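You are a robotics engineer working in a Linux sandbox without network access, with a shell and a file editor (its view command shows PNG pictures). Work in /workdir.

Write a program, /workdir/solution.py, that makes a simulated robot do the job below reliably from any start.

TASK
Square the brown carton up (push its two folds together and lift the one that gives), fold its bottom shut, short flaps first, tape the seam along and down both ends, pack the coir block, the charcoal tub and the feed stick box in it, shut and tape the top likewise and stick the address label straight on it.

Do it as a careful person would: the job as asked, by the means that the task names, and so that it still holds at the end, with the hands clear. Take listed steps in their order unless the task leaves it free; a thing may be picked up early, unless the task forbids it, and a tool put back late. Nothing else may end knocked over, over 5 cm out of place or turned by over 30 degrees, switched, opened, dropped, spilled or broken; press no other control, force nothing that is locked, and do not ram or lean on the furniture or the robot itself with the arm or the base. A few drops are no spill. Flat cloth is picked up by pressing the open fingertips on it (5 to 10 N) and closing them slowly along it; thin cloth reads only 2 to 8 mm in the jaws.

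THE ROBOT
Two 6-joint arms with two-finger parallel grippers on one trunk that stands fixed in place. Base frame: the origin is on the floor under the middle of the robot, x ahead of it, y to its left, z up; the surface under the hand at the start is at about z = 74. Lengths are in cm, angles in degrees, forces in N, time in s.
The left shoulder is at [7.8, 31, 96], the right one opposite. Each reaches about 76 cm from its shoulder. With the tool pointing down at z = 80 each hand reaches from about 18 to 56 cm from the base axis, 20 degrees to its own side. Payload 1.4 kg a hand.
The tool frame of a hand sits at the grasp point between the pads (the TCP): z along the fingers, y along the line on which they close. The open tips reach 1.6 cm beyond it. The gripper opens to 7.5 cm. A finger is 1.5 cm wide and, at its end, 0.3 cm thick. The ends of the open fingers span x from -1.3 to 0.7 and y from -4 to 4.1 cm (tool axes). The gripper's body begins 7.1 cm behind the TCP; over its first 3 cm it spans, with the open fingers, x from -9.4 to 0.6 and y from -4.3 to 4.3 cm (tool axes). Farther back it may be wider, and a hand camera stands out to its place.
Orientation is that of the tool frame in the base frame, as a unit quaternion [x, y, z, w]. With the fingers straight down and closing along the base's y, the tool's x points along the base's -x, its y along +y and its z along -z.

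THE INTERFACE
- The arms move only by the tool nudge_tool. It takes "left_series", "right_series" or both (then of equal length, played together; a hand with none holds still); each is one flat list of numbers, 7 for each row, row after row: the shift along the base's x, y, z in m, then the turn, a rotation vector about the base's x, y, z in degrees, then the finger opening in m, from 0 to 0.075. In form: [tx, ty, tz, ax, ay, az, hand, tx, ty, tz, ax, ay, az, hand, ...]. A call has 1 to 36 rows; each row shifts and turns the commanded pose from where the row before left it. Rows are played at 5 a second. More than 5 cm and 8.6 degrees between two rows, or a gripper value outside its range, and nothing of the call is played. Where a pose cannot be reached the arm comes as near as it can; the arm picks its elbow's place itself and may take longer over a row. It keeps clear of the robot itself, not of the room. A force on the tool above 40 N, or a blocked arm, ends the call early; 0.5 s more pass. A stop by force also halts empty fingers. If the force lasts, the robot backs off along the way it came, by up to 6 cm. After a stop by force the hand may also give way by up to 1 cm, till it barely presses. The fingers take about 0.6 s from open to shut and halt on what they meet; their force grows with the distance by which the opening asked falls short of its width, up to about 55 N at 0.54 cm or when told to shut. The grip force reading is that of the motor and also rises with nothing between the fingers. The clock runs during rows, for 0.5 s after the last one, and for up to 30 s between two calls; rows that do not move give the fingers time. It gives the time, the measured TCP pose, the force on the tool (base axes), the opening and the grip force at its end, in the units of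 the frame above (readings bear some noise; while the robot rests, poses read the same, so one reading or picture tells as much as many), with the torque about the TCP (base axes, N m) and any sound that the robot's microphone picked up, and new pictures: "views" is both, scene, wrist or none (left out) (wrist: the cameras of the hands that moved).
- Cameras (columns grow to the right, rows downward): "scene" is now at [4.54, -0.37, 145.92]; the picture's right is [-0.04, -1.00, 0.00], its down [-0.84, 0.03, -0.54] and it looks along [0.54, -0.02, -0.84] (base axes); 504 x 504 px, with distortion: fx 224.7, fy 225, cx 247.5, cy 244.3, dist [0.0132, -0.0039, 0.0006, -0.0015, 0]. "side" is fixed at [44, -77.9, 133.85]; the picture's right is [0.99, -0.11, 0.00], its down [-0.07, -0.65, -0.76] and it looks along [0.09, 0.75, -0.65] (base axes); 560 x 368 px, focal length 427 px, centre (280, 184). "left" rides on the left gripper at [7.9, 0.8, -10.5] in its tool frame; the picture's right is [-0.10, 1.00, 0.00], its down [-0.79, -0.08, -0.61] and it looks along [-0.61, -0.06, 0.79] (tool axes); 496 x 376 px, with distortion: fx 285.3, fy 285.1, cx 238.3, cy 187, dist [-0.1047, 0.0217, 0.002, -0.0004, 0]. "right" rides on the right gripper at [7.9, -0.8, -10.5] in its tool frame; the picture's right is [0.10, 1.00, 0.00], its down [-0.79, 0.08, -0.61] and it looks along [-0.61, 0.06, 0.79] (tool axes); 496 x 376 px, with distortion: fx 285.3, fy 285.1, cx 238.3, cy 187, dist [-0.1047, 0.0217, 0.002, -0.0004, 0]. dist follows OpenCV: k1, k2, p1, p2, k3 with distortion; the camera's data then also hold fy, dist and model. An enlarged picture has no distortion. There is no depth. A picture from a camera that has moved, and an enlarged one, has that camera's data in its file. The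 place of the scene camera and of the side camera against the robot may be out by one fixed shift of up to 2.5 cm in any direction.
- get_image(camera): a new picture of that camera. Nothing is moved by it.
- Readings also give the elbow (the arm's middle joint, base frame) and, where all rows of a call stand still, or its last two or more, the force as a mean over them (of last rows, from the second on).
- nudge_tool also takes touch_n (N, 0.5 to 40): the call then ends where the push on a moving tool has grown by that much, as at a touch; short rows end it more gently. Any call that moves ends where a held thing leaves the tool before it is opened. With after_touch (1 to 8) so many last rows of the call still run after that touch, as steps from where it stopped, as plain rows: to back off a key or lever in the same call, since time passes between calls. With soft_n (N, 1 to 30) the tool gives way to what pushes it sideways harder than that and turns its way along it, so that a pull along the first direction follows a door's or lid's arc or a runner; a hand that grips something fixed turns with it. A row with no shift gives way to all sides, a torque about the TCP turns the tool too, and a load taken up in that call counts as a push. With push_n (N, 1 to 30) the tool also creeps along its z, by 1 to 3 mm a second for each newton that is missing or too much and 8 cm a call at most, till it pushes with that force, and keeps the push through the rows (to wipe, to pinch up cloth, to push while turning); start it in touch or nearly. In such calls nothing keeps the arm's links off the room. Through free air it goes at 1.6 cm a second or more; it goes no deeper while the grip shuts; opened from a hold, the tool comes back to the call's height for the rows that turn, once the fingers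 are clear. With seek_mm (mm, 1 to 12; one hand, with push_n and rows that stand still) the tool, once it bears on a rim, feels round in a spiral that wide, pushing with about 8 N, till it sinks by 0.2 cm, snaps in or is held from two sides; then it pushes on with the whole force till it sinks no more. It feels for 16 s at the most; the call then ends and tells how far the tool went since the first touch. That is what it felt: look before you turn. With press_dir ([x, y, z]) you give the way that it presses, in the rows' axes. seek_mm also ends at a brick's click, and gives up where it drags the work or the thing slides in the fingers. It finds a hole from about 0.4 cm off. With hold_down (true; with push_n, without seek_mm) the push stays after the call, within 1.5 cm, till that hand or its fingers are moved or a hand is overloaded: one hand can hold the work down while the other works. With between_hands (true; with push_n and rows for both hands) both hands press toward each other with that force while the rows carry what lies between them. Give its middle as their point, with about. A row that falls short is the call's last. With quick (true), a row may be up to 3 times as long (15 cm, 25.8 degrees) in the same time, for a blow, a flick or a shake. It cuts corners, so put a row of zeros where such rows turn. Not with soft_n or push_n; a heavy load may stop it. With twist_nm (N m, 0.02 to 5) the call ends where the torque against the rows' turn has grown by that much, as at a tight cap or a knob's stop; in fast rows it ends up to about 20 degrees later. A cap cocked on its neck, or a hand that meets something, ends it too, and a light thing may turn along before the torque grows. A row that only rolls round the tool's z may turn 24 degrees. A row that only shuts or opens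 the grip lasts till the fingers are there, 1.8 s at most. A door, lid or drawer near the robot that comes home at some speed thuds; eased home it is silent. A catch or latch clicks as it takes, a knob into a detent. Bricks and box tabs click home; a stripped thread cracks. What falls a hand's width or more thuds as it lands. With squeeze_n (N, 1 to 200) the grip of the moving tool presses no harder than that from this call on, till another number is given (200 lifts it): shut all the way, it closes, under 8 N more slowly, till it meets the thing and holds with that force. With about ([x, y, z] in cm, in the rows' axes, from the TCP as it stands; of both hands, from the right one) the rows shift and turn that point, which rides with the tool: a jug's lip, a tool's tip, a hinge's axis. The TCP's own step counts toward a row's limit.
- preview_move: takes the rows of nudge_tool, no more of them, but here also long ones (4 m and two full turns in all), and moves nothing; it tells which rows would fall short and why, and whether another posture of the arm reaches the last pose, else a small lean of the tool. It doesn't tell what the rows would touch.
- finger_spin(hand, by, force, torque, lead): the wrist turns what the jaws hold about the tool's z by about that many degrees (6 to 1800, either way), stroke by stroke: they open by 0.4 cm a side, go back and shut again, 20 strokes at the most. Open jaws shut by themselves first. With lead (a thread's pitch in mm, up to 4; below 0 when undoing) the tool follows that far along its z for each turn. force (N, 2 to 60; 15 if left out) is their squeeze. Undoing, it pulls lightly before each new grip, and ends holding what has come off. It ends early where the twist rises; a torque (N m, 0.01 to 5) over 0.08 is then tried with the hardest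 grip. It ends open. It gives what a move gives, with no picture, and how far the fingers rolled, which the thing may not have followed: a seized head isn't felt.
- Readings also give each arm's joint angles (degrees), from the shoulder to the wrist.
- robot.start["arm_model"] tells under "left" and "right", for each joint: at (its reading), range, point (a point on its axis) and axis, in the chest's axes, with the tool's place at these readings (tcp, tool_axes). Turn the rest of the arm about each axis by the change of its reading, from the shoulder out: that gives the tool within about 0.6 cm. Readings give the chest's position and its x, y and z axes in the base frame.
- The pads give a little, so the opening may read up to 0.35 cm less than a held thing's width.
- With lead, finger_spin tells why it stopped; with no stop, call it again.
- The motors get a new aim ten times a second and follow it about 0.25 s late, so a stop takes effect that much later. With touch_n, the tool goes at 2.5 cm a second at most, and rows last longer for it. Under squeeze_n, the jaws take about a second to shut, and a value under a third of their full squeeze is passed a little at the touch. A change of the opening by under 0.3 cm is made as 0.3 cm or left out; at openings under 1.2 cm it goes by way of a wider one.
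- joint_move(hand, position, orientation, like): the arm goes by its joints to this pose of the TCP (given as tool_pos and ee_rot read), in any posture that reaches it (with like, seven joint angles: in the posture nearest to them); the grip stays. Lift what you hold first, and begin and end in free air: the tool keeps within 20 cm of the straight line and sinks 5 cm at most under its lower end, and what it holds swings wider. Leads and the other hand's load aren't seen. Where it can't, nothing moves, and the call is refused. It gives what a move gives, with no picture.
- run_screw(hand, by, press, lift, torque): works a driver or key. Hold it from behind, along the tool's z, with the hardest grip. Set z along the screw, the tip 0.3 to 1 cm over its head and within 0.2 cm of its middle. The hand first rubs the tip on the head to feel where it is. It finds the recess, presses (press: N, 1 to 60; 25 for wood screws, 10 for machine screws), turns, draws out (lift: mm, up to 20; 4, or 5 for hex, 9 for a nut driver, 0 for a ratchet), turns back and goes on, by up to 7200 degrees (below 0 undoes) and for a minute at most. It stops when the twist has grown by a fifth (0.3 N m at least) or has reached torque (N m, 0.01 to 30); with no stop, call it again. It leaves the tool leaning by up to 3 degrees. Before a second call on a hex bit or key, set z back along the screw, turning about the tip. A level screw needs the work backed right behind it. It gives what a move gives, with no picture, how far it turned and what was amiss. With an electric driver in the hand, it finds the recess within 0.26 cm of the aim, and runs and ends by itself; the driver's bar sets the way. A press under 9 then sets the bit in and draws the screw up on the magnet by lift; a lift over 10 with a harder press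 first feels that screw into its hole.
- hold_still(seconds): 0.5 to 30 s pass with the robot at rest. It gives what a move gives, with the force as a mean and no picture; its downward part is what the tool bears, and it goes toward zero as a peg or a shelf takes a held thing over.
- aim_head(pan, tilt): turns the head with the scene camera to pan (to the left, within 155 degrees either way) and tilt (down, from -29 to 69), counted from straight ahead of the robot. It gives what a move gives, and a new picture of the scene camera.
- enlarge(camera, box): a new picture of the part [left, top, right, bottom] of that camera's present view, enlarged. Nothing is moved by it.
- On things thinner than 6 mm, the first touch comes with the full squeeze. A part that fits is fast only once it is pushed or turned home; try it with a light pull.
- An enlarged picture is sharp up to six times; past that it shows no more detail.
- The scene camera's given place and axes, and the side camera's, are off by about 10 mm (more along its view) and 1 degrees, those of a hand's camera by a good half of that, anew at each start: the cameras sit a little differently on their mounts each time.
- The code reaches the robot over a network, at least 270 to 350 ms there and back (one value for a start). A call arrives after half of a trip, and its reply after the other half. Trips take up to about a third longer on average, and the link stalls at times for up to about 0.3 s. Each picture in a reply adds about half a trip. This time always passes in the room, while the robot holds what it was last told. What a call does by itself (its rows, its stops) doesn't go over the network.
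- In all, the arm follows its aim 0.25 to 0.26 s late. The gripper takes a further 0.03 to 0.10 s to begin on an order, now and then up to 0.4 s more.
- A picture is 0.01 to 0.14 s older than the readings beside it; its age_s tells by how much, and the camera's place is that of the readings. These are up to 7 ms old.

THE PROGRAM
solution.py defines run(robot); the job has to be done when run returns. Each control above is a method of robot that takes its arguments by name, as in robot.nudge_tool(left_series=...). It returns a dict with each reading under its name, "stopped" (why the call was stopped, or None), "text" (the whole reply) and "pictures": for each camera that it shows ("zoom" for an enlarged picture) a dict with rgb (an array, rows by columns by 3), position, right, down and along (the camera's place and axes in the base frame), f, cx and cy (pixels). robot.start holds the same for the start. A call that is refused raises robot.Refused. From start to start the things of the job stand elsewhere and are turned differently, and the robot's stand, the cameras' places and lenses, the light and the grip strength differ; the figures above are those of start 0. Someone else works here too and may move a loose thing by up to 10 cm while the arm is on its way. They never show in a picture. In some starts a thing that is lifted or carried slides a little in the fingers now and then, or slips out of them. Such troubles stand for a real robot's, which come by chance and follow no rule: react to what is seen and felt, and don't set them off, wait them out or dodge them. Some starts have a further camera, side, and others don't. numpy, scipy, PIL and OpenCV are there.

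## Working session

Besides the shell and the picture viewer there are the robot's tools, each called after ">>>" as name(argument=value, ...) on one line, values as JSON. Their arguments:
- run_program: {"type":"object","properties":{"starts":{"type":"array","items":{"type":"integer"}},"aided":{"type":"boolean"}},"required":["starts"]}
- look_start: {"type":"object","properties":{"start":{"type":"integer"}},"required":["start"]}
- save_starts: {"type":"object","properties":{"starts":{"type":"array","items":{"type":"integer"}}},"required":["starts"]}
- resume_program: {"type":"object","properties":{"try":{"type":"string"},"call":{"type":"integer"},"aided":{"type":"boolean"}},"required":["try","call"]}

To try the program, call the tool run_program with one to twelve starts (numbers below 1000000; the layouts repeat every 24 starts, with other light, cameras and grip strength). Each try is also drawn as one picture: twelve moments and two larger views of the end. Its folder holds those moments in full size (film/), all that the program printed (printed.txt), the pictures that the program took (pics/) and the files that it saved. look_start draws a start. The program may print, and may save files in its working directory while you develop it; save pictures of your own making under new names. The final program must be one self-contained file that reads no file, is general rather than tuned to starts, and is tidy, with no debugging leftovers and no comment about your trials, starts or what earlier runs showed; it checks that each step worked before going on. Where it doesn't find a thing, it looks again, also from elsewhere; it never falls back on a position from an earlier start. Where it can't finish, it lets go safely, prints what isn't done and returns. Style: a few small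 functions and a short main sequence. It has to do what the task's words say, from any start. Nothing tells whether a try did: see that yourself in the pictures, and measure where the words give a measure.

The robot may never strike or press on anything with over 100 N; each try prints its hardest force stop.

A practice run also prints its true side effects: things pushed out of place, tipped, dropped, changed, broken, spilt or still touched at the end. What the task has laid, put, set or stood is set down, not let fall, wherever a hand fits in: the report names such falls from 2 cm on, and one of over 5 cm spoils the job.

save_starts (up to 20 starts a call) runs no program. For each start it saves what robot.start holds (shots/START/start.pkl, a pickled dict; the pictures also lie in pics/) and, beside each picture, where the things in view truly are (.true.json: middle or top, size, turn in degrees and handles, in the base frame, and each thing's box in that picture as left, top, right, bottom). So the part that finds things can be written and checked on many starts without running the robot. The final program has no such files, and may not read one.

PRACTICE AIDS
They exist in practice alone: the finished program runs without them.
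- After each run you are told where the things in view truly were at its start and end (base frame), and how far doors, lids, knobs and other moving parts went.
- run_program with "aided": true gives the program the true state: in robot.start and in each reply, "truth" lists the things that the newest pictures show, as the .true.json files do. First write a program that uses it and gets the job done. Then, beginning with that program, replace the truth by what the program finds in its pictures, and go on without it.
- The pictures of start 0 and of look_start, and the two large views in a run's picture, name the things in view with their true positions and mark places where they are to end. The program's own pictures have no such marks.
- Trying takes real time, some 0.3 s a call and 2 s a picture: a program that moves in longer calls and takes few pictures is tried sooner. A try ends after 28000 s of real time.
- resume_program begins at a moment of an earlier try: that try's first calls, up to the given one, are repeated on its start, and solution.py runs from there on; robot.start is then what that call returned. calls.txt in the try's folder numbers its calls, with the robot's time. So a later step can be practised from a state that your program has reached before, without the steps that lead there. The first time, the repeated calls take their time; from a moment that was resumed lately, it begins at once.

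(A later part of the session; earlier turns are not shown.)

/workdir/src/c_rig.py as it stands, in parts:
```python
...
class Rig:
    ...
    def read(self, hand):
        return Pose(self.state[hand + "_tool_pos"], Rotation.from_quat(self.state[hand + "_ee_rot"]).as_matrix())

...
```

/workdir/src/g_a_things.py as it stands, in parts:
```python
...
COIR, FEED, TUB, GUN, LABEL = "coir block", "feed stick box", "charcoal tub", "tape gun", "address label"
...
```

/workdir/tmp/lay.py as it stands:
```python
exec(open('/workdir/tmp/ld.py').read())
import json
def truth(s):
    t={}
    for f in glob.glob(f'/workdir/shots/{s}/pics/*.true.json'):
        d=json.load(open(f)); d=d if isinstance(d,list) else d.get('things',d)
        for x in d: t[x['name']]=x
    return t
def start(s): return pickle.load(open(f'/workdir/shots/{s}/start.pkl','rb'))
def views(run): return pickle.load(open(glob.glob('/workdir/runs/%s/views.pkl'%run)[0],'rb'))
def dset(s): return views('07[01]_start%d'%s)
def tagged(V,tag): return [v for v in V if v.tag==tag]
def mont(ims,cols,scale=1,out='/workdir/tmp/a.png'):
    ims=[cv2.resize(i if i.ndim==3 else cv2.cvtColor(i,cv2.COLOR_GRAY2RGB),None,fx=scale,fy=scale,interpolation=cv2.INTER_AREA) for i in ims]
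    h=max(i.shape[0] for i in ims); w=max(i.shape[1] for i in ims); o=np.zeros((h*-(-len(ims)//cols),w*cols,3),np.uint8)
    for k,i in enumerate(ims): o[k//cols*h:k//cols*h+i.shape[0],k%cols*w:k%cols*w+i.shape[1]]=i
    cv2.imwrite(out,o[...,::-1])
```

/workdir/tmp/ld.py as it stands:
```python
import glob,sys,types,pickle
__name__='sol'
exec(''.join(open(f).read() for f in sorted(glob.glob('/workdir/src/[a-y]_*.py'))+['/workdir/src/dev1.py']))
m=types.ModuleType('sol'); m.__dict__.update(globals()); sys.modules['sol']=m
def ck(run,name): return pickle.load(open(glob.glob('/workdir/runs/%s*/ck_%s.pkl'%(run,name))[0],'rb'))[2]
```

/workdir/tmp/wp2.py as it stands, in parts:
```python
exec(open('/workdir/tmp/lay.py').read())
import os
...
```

```bash
cd /workdir; cat src/l_pack.py
```

```text
# ---------------------------------------------------------------- packing

# The hand only just fits into the carton, and the short flaps need room to be overbent.
# Per thing: the grasp's offset and tilt; where along the carton it goes in and ends; its place across.
PACKING = {COIR: (2.5, 15, 0, 0, 0.6), FEED: (-2.8, 20, 5.5, 6.6, -1.7), TUB: (0, 11, 2.6, 0.9, -1.6)}
FLOOR, RIM = 0.75, 17.8


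def good_grip(name, along, tilt, lean=0):
    """The tool pose on one of the goods, its camera towards the thing's x and raised by the tilt."""
    return Pose((along, 0, SIZES[name][2] - 0.3), rot(X, lean) @ tool_axes(vec(sin(tilt), 0, -cos(tilt)), X))


def good_balls(name):
    radius = SIZES[name].min() / 2
    return np.array([(*(SIZES[name] / 2 - radius) * (x, y, z) + Z * SIZES[name][2] / 2, radius + 0.3)
                     for x in (-1, 0, 1) for y in (-1, 1) for z in (-1, 1)])


def like_poses(name, pose):
    return [pose @ Pose(axes=rot(Z, yaw)) for yaw in range(0, 360, 15 if name == TUB else 180)]


def opening(name):
    return SIZES[name][1] + 2


def grasp_rooms(job, hand, name, pose):
    boxes = job.space.boxes([name])
    yield job.space.room(hand, pose, boxes, opening(name), touch=(pose.pos - Z * 2, 3.2))
    yield job.space.room(hand, pose + Z * 6, boxes, opening(name))


def take_good(job, hand, name, pose, grip):
    job.park(other_hand(hand))
    pick_up(job, hand, name, pose, grip, good_balls(name), SIZES[name][1], opening(name), 16)


def let_go(job, hand, width):
    job.rig.set_grip(hand, width, squeeze_n=200)
    job.release(hand)


def set_down(job, hand, place):
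    name, grip = job.held[hand]
    job.space.travel(hand, place @ grip + Z * 6, speed=3)
    job.rig.move({hand: place @ grip + Z * (0.1 + 2 * abs(grip.axes[2, 1]))}, speed=0.8, rest=1)
    let_go(job, hand, opening(name))
    job.put(name, place)
    job.rig.move({hand: place @ grip + Z * 6}, speed=1.5)
    job.park(hand)
    locate(job, name)


def table_room(job, name, place, lift=0):
    """The room round one of the goods at a place, up to the other things and to where the table is known to be."""
    leftmost = max((home @ box @ (CUBE * half))[:, 1].max() for thing, home in job.homes.items()
                   for box, half in KINDS[thing].boxes)
    balls = carried(place + Z * lift, good_balls(name))
    return min(job.space.boxes([name, "table"]).gaps(balls).min() - 0.5,
               (balls[:, 0] - balls[:, 3]).min() - job.edge, leftmost - balls[:, 1].max())


def put_aside(job, hand):
    """Sets the thing in this hand down where it was taken, or as near to there as there is room."""
    name, grip = job.held[hand]
    places = [job.places[name] @ level(0, 0, yaw, 0) + vec(x, y, 0)
              for x, y, yaw in product(range(-8, 9, 2), range(-4, 13, 2), (0, -20, 20))]
    rooms = lambda place: chain([table_room(job, name, place) + 1], grasp_rooms(job, hand, name, place @ grip))
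    set_down(job, hand, job.space.best(places, rooms, "set the %s down" % name,
                                       lambda place: place.gap(job.places[name]) @ vec(0.1, 0.01), 0.8, -0.3))


def near_places(job, name):
    """Free places on the table where the right hand could take one of the goods as packing needs."""
    grip, rated = good_grip(name, *PACKING[name][:2]), []
    for x, y, yaw in product(np.arange(job.edge + 4, 54, 2), range(12, -16, -2), range(0, 360, 20)):
        place = level(x, y, yaw)
        if job.rig.arms["right"].joints(place @ grip)[1] > 3 and table_room(job, name, place) > 0.6:
            rated.append((min(2.2, table_room(job, name, place), *grasp_rooms(job, "right", name, place @ grip)), place))
    best = max([1.0] + [room for room, _ in rated])
    return [place for room, place in rated if room > best - 0.4]


def drag_clear(job, name):
    """A fingertip presses on one of the goods and draws it out of a place where the fingers can't get round it."""
    rig, space, start = job.rig, job.space, job.places[name]
    room = lambda shift, lift: table_room(job, name, start + shift, lift)
    shifts = [heading(angle) * length for angle, length in product(range(0, 360, 15), (3, 5, 7))]
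    rooms = lambda shift: (room(shift, 0) + 2, room(shift, 4), 9 * (room(shift / 2, 0) - min(1, room(0, 0))) + 6)
    shift = space.best(shifts, rooms, "draw the %s clear" % name, lambda shift: norm(shift) / 10, 6)
    way = lambda axes: [touching(start @ (Z * SIZES[name][2]) + shift * part, axes, Z) for part in (0, 0.5, 1)]
    boxes = space.boxes([name])
    hand, axes = space.best(product(SIDE, tips_first(tool_turns(48, 12))),
                            lambda o: (space.room(o[0], pose, boxes, SHUT) for pose in way(o[1])),
                            "draw the %s clear" % name, lambda o: 3 + 3 * o[1][2, 2])
    job.park(other_hand(hand))
    space.travel(hand, drawn_back(way(axes)[0], 2), width=SHUT)
    lower = rig.touch(hand, axes[:, 2], 3.5).pos - way(axes)[0].pos
    rig.move({hand: [job.press(hand, pose + Z * lower[2], unit(shift) * pull - Z * 6)
                     for pose, pull in zip(way(axes), (0, 3, 3))]}, speed=0.6, rest=1)
    rig.move({hand: [rig.pose(hand), rig.pose(hand) + Z * 3]}, speed=1)
    job.put(name, start + shift)
    job.park(hand)
    locate(job, name)


def bring_near(job, name):
    """Sets one of the goods down where the right hand can take it as packing needs."""
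    grasps = [(hand, pose, good_grip(name, 0, tilt, lean), abs(tilt + 10) / 60 + abs(lean) / 25) for hand, pose, tilt, lean
              in product(SIDE, like_poses(name, job.places[name]), range(-55, 11, 8), range(-16, 17, 8))]
    grasps = [(*o[:3], o[3] - min(1.5, *grasp_rooms(job, o[0], name, o[1] @ o[2]))) for o in grasps
              if all(room > 0.5 for room in grasp_rooms(job, o[0], name, o[1] @ o[2]))]
    if not grasps:
        return drag_clear(job, name)
    free = near_places(job, name)
    places = [end for place in free[::1 + len(free) // 30] for end in like_poses(name, place)[::2 if name == TUB else 1]]
    (hand, pose, grip, _), place = job.space.best(
        product(sorted(grasps, key=lambda o: o[3])[:40], places), lambda o: grasp_rooms(job, o[0][0], name, o[1] @ o[0][2]),
        "bring the %s near" % name, lambda o: o[0][3] + norm(o[1].pos - o[0][1].pos) / 60, 1.5)
    take_good(job, hand, name, pose, grip)
    set_down(job, hand, place)


def lean_inside(across, more=0):
    """Leans the hand so that its wrist motor keeps clear of the far flap."""
    return rot(Y, -3.5 * (across + 2.7) - more)


def way_in(carton, name, side, slant):
    """The thing's poses from above the flaps down to its place; side is the end that the hand's camera faces."""
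    _, _, entry, end, across = PACKING[name]
    floor, (_, width, height) = level(*carton.stance()[:3]), SIZES[name]
    stops = [(entry, 0, RIM + 2, slant), (entry, 0, RIM - height, slant / 2), (entry, 0, RIM - height - 5, 0),
             (entry, across, FLOOR + 4.5, 0), (entry, across, FLOOR + 0.9, 0), (end, across, FLOOR + 0.6, 0),
             (end, across, FLOOR, 0)]
    return [floor @ placed(vec(a, s * side, z + height + abs(lean_inside(a, more)[0, 2]) * width / 2),
                           lean_inside(a, more) @ rot(Z, 90 * side), Z * height) for s, a, z, more in stops]


def push_aside(job, side):
    """The shut fingers, still inside the carton, push the coir block against the far wall."""
    floor = level(*job.carton.stance()[:3])
    axes = rot(Z, 90 * side) @ good_grip(COIR, 0, 7).axes
    at = lambda across, height: floor @ Pose((across, 1.2 * side, FLOOR + height), lean_inside(across) @ axes)
    job.rig.move({"right": at(0, 6.5)}, speed=1.5)
    job.rig.set_grip("right", SHUT)
    job.rig.feel("right", [at(-3.6, 6.5), at(-3.6, 3), at(1.8, 3)], 1, 15)
    job.rig.move({"right": [job.rig.pose("right").towards(at(-3.6, 3), 0.25) + Z / 2, at(0, 6.5)]}, speed=1)


def open_for_packing(job):
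    """Sees to it that the carton stands upright in its place, with no flap leaning over its mouth."""
    turn_to(job, 270)
    with suppress(NoWay):
        shift_to(job, job.bay, 4, 7)
    for flap in product(LONG + SHORT, [TOP]):
        if job.carton.flaps[flap] > 10:
            with suppress(NoWay):
                crease(job, flap, [-job.carton.flaps[flap]])


def pack(job, name, side):
    rig, space, grip = job.rig, job.space, good_grip(name, *PACKING[name][:2])
    rooms = lambda pose: grasp_rooms(job, "right", name, pose @ grip)
    open_for_packing(job)
    locate(job, name)
    for enough in (1, 0.6, 0.3):
        if max(min(rooms(pose)) for pose in like_poses(name, job.places[name])) < enough:
            bring_near(job, name)
    pose = space.best(like_poses(name, job.places[name]), rooms, "take the " + name)
    take_good(job, "right", name, pose, grip)
    width, boxes = SIZES[name][1] + 0.9, space.boxes()
    slant = space.best(range(0, 41, 6), lambda slant: (space.room("right", pose @ grip, boxes, width)
                                                       for pose in way_in(job.carton, name, side, slant)[:2]),
                       "pack the " + name, lambda slant: slant / 40, 1.2, -0.2)
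    way = [pose @ grip for pose in way_in(job.carton, name, side, slant)]
    space.travel("right", way[0], speed=3, rest=1)
    confirm_carton(job)
    if not rig.feel("right", way[1:], 1, 15) and rig.pose("right").pos[2] > way[-1].pos[2] + 1.5:
        raise Failed("the %s did not go down into the carton" % name)
    if abs(rig.width("right") - SIZES[name][1]) > 0.6:
        raise Failed("the %s slipped" % name)
    let_go(job, "right", width)
    rig.move({"right": way[-1] + Z * 2.5}, speed=1.5)
    if name == COIR:
        push_aside(job, side)
    rig.move({"right": way[2::-1]}, speed=1.5)
    see_carton(job)
```

```bash
cd /workdir; cat src/g_a_things.py; cat src/g_look.py
```

```text
# ---------------------------------------------------------------- the other things

COIR, FEED, TUB, GUN, LABEL = "coir block", "feed stick box", "charcoal tub", "tape gun", "address label"
SIZES = {COIR: vec(10, 5.2, 3.6), FEED: vec(8.5, 4.8, 3), TUB: vec(5.2, 5.2, 5.6)}
ROLL, ROLLER = vec(3.75, 0.95, 2.9), vec(14.2, -5.1, 3)
LABEL_HALF = vec(5.7, 3.8, 0)

# How a thing looks, how it may be turned, the height of its frame, the boxes that it takes up, and its upper edges.
Kind = namedtuple("Kind", "shape yaws z boxes rim")


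def rim_of(*parts):
    """The edges round the upper faces of boxes and drums."""
    loops = [cv2.convexHull(np.float32(part[:, :2]))[:, 0] @ np.eye(2, 3) + Z * part[:, 2].max() for part in parts]
    return Edges([(a, b, cross(b - a, Z)) for loop in loops for a, b in zip(loop, np.roll(loop, -1, 0))])


def good_kind(name, shape, yaws=range(0, 180, 30)):
    return Kind(shape, yaws, TABLE, [(Pose(Z * SIZES[name][2] / 2), SIZES[name] / 2)],
                rim_of(np.vstack([points for points, _ in shape])))


GUN_SHAPE = [(drum_points(*ROLL[:2], 5.4, 0.4, 5.4), "rust"), (drum_points(*ROLL[:2], 3.8, 5.4, 5.6), "green"),
             (box_points((-15.3, -2.8, 1.4), (-2.2, -0.6, 4.6)), "green")]
KINDS = {
    COIR: good_kind(COIR, [(box_points((low, -2.6, 0), (high, 2.6, 3.6)), colour)
                           for low, high, colour in ((-5, -2.7, "rust"), (2.7, 5, "rust"), (-2.7, 2.7, "plain"))]),
    FEED: good_kind(FEED, [(box_points((-4.25, -2.4, 0), (4.25, 2.4, 3)), "yellow")]),
    TUB: good_kind(TUB, [(drum_points(0, 0, 2.6, 0, 5.6), "dark")], [0]),
    GUN: Kind(GUN_SHAPE, range(-30, 121, 30), TABLE,
              [(Pose(ROLL, rot(Z, angle)), vec(5, 2.1, 2.9)) for angle in (0, 45, 90, 135)]
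              + [(Pose((-8.75, -1.7, 3)), vec(6.55, 1.1, 1.6)), (Pose((13.5, -4.3, 2.9)), vec(2, 2, 2.9))],
              rim_of(*(points for points, _ in GUN_SHAPE))),
    LABEL: Kind([(box_points((-3.3, -6, -7.5), (8.5, 6, 0)), "dark"), (box_points(-LABEL_HALF, LABEL_HALF), "plain")],
                range(-45, 46, 30), TABLE + 7.5,
                [(Pose((2.6, 0, -3.75)), vec(5.9, 6, 3.75)), (Pose((-4.5, 0, -0.15)), vec(1.2, 3.8, 0.25))],
                rim_of(box_points(-LABEL_HALF, LABEL_HALF)))}
FLAT = Kind([(box_points((-12.7, -26, 0), (12.7, 11, 0.8)), "card")], range(-60, 61, 20), TABLE, [], FLAT_EDGES)


# ---------------------------------------------------------------- looking round

def around_point(point, radius):
    return point + CUBE * (radius, radius, 3)


def views_of(job, middle, radius):
    """Pictures of a part of the table: from the head, again with the arms parked, then from the hands."""
    yield job.rig.zoom(around_point(middle, radius))
    job.park()
    yield job.rig.zoom(around_point(middle, radius + 10))
    for hand in SIDE:
        for pose in looking_poses(job.space, hand, middle, 2):
            job.space.travel(hand, pose, rest=1)
            yield job.rig.look(hand)
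        job.park(hand)


def spot(job, view, kind, middle, radius, least=0.35):
    """The pose of a thing that a picture shows on the table within the radius, or None."""
    allowed = lambda at: norm((at - middle)[:2]) < radius and job.edge - 2 < at[0] < job.edge + 46
    return Sight(view, job.hidden(view, middle, kind is not FLAT)).find(kind.shape, kind.yaws, allowed, kind.z, least)


def search(job, kind, middle, radius, what):
    for view in views_of(job, middle, radius):
        pose = spot(job, view, kind, middle, radius)
        if pose:
            return pose
    raise Failed("the %s is not to be seen" % what)


def locate(job, name, middle=None, radius=14):
    """Looks for a thing round where it was; else farther off, and then more closely where it is found."""
    kind, middle = KINDS[name], job.places[name].pos if middle is None else middle
    pose = radius <= 20 and spot(job, job.rig.zoom(around_point(middle, radius)), kind, middle, radius)
    if not pose:
        pose = search(job, kind, search(job, kind, middle, 30, name).pos, 18 if name == GUN else 12, name)
    job.put(name, pose)


def rim_strength(view, seen, rim, blur):
    """A function that tells how well the rim of a thing in some pose lies on the picture's edges, from 0 to 1."""
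    tint = cv2.split(cv2.GaussianBlur(tints(view.rgb), (0, 0), blur))

    def strength(pose):
        at, normal = rim.in_view(view, pose)
        shown = view.shows(at, 2 * blur) & (sample(seen, at, 0) > 0)
        across = at[shown, None] + blur * normal[shown, None] * vec(-1.5, 0, 1.5)[:, None]
        steps = np.linalg.norm([np.diff(sample(channel, across)) for channel in tint], axis=0).sum(1) ** 2
        return (steps / (steps + 0.02)).sum() / (0.7 * len(steps) + 0.3 * len(at))
    return strength


def steepness(view):
    """How far a camera looks down, in degrees; a flat view tells badly how far off a thing is."""
    return np.degrees(np.arcsin(-view.camera.axes[2, 2]))


def look_again(job, view, kind, before):
    """The pose in which a new picture shows a thing, or None if it has been moved."""
    seen = np.uint8(~job.hidden(view, before.pos, kind is not FLAT))
    per_cm, pose = view.focal[0] / norm(view.camera.pos - before.pos), before
    turn = 40 * (len(kind.yaws) > 1) / np.ptp(kind.rim.points, axis=0).max()
    for step, reach in ((0.4, 14), (0.2, 3), (0.08, 2)):
        strength = rim_strength(view, seen, kind.rim, max(1, 0.4 * step * per_cm))
        moves = step * np.array(list(product(range(-reach, reach + 1), range(-reach, reach + 1), {-2 * turn, 0, 2 * turn})))
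        pose = max((pose @ level(*move, 0) for move in moves),
                   key=lambda pose: strength(pose) - norm(pose.pos - before.pos) / 80)
    found, ahead = strength(pose) > 0.3, heading(bearing(view.camera.axes[:, 2]))
    if steepness(view) < 44:
        pose -= 0.7 * ahead * ((pose.pos - before.pos) @ ahead)
    return pose if found and pose.gap(before)[0] < 2.3 else None


def confirm(job, view, name):
    """Checks in a new picture that a thing still lies there, and gives the small shift that it shows."""
    before = job.places[name]
    pose = look_again(job, view, KINDS[name], before)
    if pose is None:
        raise Failed("the %s was not under the hand" % name)
    job.put(name, pose)
    return pose @ before.inverse()


def pick_up(job, hand, name, pose, grip, balls, thickness, opening, squeeze):
    """Comes down on a thing, making sure on the way that it is still there, and lifts it."""
    rig = job.rig
    job.space.travel(hand, pose @ grip + Z * 7, width=opening, rest=1)
    view = rig.look(hand)
    pose = confirm(job, view, name) @ pose
    if not rig.feel(hand, [pose @ grip + Z * 4.5, pose @ grip], 1.2, 14):
        raise Failed("the hand met something on its way to the " + name)
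    if steepness(view) > 34:
        confirm(job, rig.look(hand), name)
    if abs(rig.set_grip(hand, SHUT, squeeze_n=squeeze) - thickness) > 0.6:
        raise Failed("the hand missed the " + name)
    job.hold(hand, name, grip, balls)
    rig.move({hand: rig.aim(hand) + Z * 5}, speed=1.5, rest=1)
    if abs(rig.width(hand) - thickness) > 0.6:
        raise Failed("the %s slipped" % name)


def table_edge(sight, flat):
    """Where the table begins, as far as the robot's stand lets it be seen."""
    xs = np.arange(19.5, flat.pos[0], 0.25)
    pixels = sight.view.pixels([[(x, y, TABLE) for y in range(-55, 10)] for x in xs])
    table = (sample(sight.evidence["plain"], pixels) > 0).mean(1) > 0.2
    return xs[np.argmax(np.convolve(table, np.ones(8), "valid"))]


def poster_box(sight, edge):
    """The poster as a wall, from the step in brightness at its foot."""
    bright, line = tints(sight.view.rgb)[..., 2], np.outer(np.linspace(-19, 19, 40), Y)

    def step(pose):
        before, behind = (sight.view.pixels(pose @ (line + X * depth)) for depth in (-0.7, 0.9))
        plain = np.minimum(*(sample(sight.evidence["plain"], pixels) for pixels in (before, behind))) > 0
        return ((sample(bright, behind) - sample(bright, before)).clip(-0.15, 0.15) * plain).mean()
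    foot = max((level(*place) for place in product(np.arange(edge + 36, edge + 58, 0.7), (-25, -15, -5), range(-30, 31, 2))),
               key=step)
    return foot @ Pose(axes=rot(Y, 15)) @ Pose((10, 0, 12)), vec(10, 30, 18)


def look_round(job):
    """Finds the flat carton, the table's edge, the poster and all the things."""
    flat = search(job, FLAT, vec(42, -22, TABLE), 28, "carton")
    job.seen = Carton(flat)
    job.expect(job.seen)
    view = job.rig.zoom(around_point(vec(52, -18, TABLE), 42))
    sight = Sight(view, job.hidden(view, flat.pos, False))
    job.edge = table_edge(sight, flat)
    job.space.things["poster"] = [poster_box(sight, job.edge)]
    for name in KINDS:
        middle = vec(job.edge + 20, flat.pos[1] + (-35 if name == GUN else 24), TABLE)
        pose = spot(job, view, KINDS[name], middle, 30)
        locate(job, name, *((pose.pos, 14) if pose else (middle, 30)))


def calibrate(job):
    """Both hands and the head look at the flat carton, which tells how far their readings are off."""
    rig, space = job.rig, job.space
    survey = Survey(rig, job.carton.pose)
    look_from_head = lambda: rig.zoom(survey.carton @ (FLAT_MIDDLE + CUBE * (16, 23, 1)))
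    survey.add(look_from_head(), 45)
    for hand in ("right", "left"):
        views = []
        for pose in looking_poses(space, hand, survey.carton @ FLAT_MIDDLE, 7):
            space.travel(hand, pose, rest=2)
            views.append(rig.look(hand))
            find_mount(rig.arms[hand], views)
            survey.add(rig.locate(views[-1]), 66 if len(views) < 3 else 36)
        job.park(hand)
    flat, count = fit_flat(look_from_head(), survey.carton)
    if count < 70 or flat.gap(survey.carton)[0] > 0.3 or len(survey.matches) < 10:
        raise Failed("the carton did not lie still, or was hard to see")


def get_to_know(job):
    job.rig.move(PARK, speed=4)
    job.rig.face_table()
    look_round(job)
    calibrate(job)
    look_round(job)
    job.homes = dict(job.places)
```

```bash
cd /workdir; python - <<'E'
exec(open('/workdir/tmp/lay.py').read())
ims=[]
for run,name in (('094_start131',COIR),('094_start137',TUB)):
    V=views(run)
    W=[v for v in V if v.tag.split()[0] in('8','10') and ('locate' in v.tag or 'pick_up' in v.tag) and name in v.truth and (name==COIR or v.tag.startswith('10'))]
    for i,v in enumerate(W[:18]):
        t=v.truth[name]; print(run,i,v.tag,v.source,{k:t[k] for k in t if k not in('name','box')})
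    for v in (W[6:12] if name==COIR else W[6:15]):
        im=cv2.resize(v.rgb,(400,400*v.rgb.shape[0]//v.rgb.shape[1])); cv2.putText(im,v.tag[:22],(5,20),0,0.6,(255,255,0),2); ims.append(im)
mont(ims,5,0.8)
E
```

```text
094_start131 0 8 locate:1101 zoom. scene {'centre': [40.1, -0.9, 75.8], 'size': [10.0, 5.2, 3.6], 'yaw': -3.0, 'tilt': 0, 'foot_top_z': [74.0, 77.6]}
094_start131 1 8 pick_up:1155 look. right {'centre': [40.1, -0.9, 75.8], 'size': [10.0, 5.2, 3.6], 'yaw': -3.0, 'tilt': 0, 'foot_top_z': [74.0, 77.6]}
094_start131 2 8 pick_up:1160 look. right {'centre': [40.1, -0.9, 75.8], 'size': [10.0, 5.2, 3.6], 'yaw': -3.0, 'tilt': 0, 'foot_top_z': [74.0, 77.6]}
094_start131 3 8 locate:1101 zoom. scene {'centre': [39.3, 0.2, 75.8], 'size': [10.0, 5.2, 3.6], 'yaw': 141.0, 'tilt': 0, 'foot_top_z': [74.0, 77.6]}
094_start131 4 8 pick_up:1155 look. right {'centre': [39.3, 0.2, 75.8], 'size': [10.0, 5.2, 3.6], 'yaw': 141.0, 'tilt': 0, 'foot_top_z': [74.0, 77.6]}
094_start131 5 8 pick_up:1160 look. right {'centre': [39.3, 0.2, 75.8], 'size': [10.0, 5.2, 3.6], 'yaw': 141.0, 'tilt': 0, 'foot_top_z': [74.0, 77.6]}
094_start131 6 8 locate:1101 zoom. scene {'centre': [30.4, -3.9, 76.6], 'size': [10.0, 5.2, 3.6], 'yaw': 148.0, 'tilt': 90, 'foot_top_z': [74.0, 79.2]}
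094_start131 7 8 pick_up:1155 look. left {'centre': [30.4, -3.9, 76.6], 'size': [10.0, 5.2, 3.6], 'yaw': 148.0, 'tilt': 90, 'foot_top_z': [74.0, 79.2]}
094_start131 8 8 locate:1101 zoom. scene {'centre': [30.4, -3.9, 76.6], 'size': [10.0, 5.2, 3.6], 'yaw': 148.0, 'tilt': 90, 'foot_top_z': [74.0, 79.2]}
094_start131 9 8 pick_up:1155 look. right {'centre': [30.4, -3.9, 76.6], 'size': [10.0, 5.2, 3.6], 'yaw': 148.0, 'tilt': 90, 'foot_top_z': [74.0, 79.2]}
094_start131 10 8 pick_up:1160 look. right {'centre': [30.4, -3.9, 76.6], 'size': [10.0, 5.2, 3.6], 'yaw': 148.0, 'tilt': 90, 'foot_top_z': [74.0, 79.2]}
094_start131 11 8 locate:1101 zoom. scene {'centre': [29.9, -4.5, 76.6], 'size': [10.0, 5.2, 3.6], 'yaw': 146.0, 'tilt': 90, 'foot_top_z': [74.0, 79.2]}
094_start131 12 8 pick_up:1155 look. right {'centre': [29.9, -4.5, 76.6], 'size': [10.0, 5.2, 3.6], 'yaw': 146.0, 'tilt': 90, 'foot_top_z': [74.0, 79.2]}
094_start131 13 8 pick_up:1160 look. right {'centre': [29.9, -4.5, 76.6], 'size': [10.0, 5.2, 3.6], 'yaw': 146.0, 'tilt': 90, 'foot_top_z': [74.0, 79.2]}
094_start131 14 8 locate:1101 zoom. scene {'centre': [29.6, -5.0, 76.6], 'size': [10.0, 5.2, 3.6], 'yaw': 142.0, 'tilt': 90, 'foot_top_z': [74.0, 79.2]}
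094_start131 15 8 pick_up:1155 look. right {'centre': [29.6, -5.0, 76.6], 'size': [10.0, 5.2, 3.6], 'yaw': 142.0, 'tilt': 90, 'foot_top_z': [74.0, 79.2]}
094_start131 16 8 pick_up:1160 look. right {'centre': [29.6, -5.0, 76.6], 'size': [10.0, 5.2, 3.6], 'yaw': 142.0, 'tilt': 90, 'foot_top_z': [74.0, 79.2]}
094_start131 17 8 locate:1101 zoom. scene {'centre': [29.1, -5.6, 76.6], 'size': [10.0, 5.2, 3.6], 'yaw': 141.0, 'tilt': 90, 'foot_top_z': [74.0, 79.2]}
094_start137 0 10 locate:1101 zoom. scene {'centre': [22.8, 22.4, 76.8], 'size': [5.2, 5.2, 5.6], 'yaw': -88.0, 'tilt': 0, 'foot_top_z': [74.0, 79.6]}
094_start137 1 10 pick_up:1155 look. left {'centre': [22.8, 22.4, 76.8], 'size': [5.2, 5.2, 5.6], 'yaw': -88.0, 'tilt': 0, 'foot_top_z': [74.0, 79.6]}
094_start137 2 10 pick_up:1160 look. left {'centre': [22.8, 22.4, 76.8], 'size': [5.2, 5.2, 5.6], 'yaw': -88.0, 'tilt': 0, 'foot_top_z': [74.0, 79.6]}
094_start137 3 10 locate:1101 zoom. scene {'centre': [25.7, 12.3, 76.8], 'size': [5.2, 5.2, 5.6], 'yaw': -109.0, 'tilt': 0, 'foot_top_z': [74.0, 79.6]}
094_start137 4 10 pick_up:1155 look. right {'centre': [25.7, 12.3, 76.8], 'size': [5.2, 5.2, 5.6], 'yaw': -109.0, 'tilt': 0, 'foot_top_z': [74.0, 79.6]}
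094_start137 5 10 pick_up:1160 look. right {'centre': [25.7, 12.3, 76.8], 'size': [5.2, 5.2, 5.6], 'yaw': -109.0, 'tilt': 0, 'foot_top_z': [74.0, 79.6]}
094_start137 6 10 locate:1101 zoom. scene {'centre': [29.6, 17.0, 76.6], 'size': [5.2, 5.2, 5.6], 'yaw': -43.0, 'tilt': 89, 'foot_top_z': [73.1, 80.0]}
094_start137 7 10 pick_up:1155 look. right {'centre': [29.6, 17.0, 76.6], 'size': [5.2, 5.2, 5.6], 'yaw': -43.0, 'tilt': 89, 'foot_top_z': [73.1, 80.0]}
094_start137 8 10 pick_up:1160 look. right {'centre': [29.9, 16.7, 76.5], 'size': [5.2, 5.2, 5.6], 'yaw': -42.0, 'tilt': 89, 'foot_top_z': [72.9, 80.2]}
094_start137 9 10 locate:1101 zoom. scene {'centre': [31.4, 17.2, 76.6], 'size': [5.2, 5.2, 5.6], 'yaw': -66.0, 'tilt': 89, 'foot_top_z': [72.9, 80.2]}
094_start137 10 10 pick_up:1155 look. left {'centre': [31.4, 17.2, 76.6], 'size': [5.2, 5.2, 5.6], 'yaw': -66.0, 'tilt': 89, 'foot_top_z': [72.9, 80.2]}
094_start137 11 10 pick_up:1160 look. left {'centre': [31.4, 17.2, 76.6], 'size': [5.2, 5.2, 5.6], 'yaw': -66.0, 'tilt': 89, 'foot_top_z': [72.9, 80.2]}
094_start137 12 10 locate:1101 zoom. scene {'centre': [32.6, 19.8, 76.5], 'size': [5.2, 5.2, 5.6], 'yaw': -65.0, 'tilt': 89, 'foot_top_z': [72.8, 80.2]}
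094_start137 13 10 pick_up:1155 look. left {'centre': [32.6, 19.8, 76.5], 'size': [5.2, 5.2, 5.6], 'yaw': -65.0, 'tilt': 89, 'foot_top_z': [72.8, 80.2]}
094_start137 14 10 pick_up:1160 look. left {'centre': [32.6, 19.8, 76.5], 'size': [5.2, 5.2, 5.6], 'yaw': -65.0, 'tilt': 89, 'foot_top_z': [72.8, 80.2]}
094_start137 15 10 locate:1101 zoom. scene {'centre': [35.2, 19.7, 76.5], 'size': [5.2, 5.2, 5.6], 'yaw': -59.0, 'tilt': 89, 'foot_top_z': [72.8, 80.2]}
094_start137 16 10 pick_up:1155 look. left {'centre': [35.2, 19.7, 76.5], 'size': [5.2, 5.2, 5.6], 'yaw': -59.0, 'tilt': 89, 'foot_top_z': [72.8, 80.2]}
094_start137 17 10 pick_up:1160 look. left {'centre': [35.3, 19.9, 76.5], 'size': [5.2, 5.2, 5.6], 'yaw': -58.0, 'tilt': 89, 'foot_top_z': [72.8, 80.2]}
```

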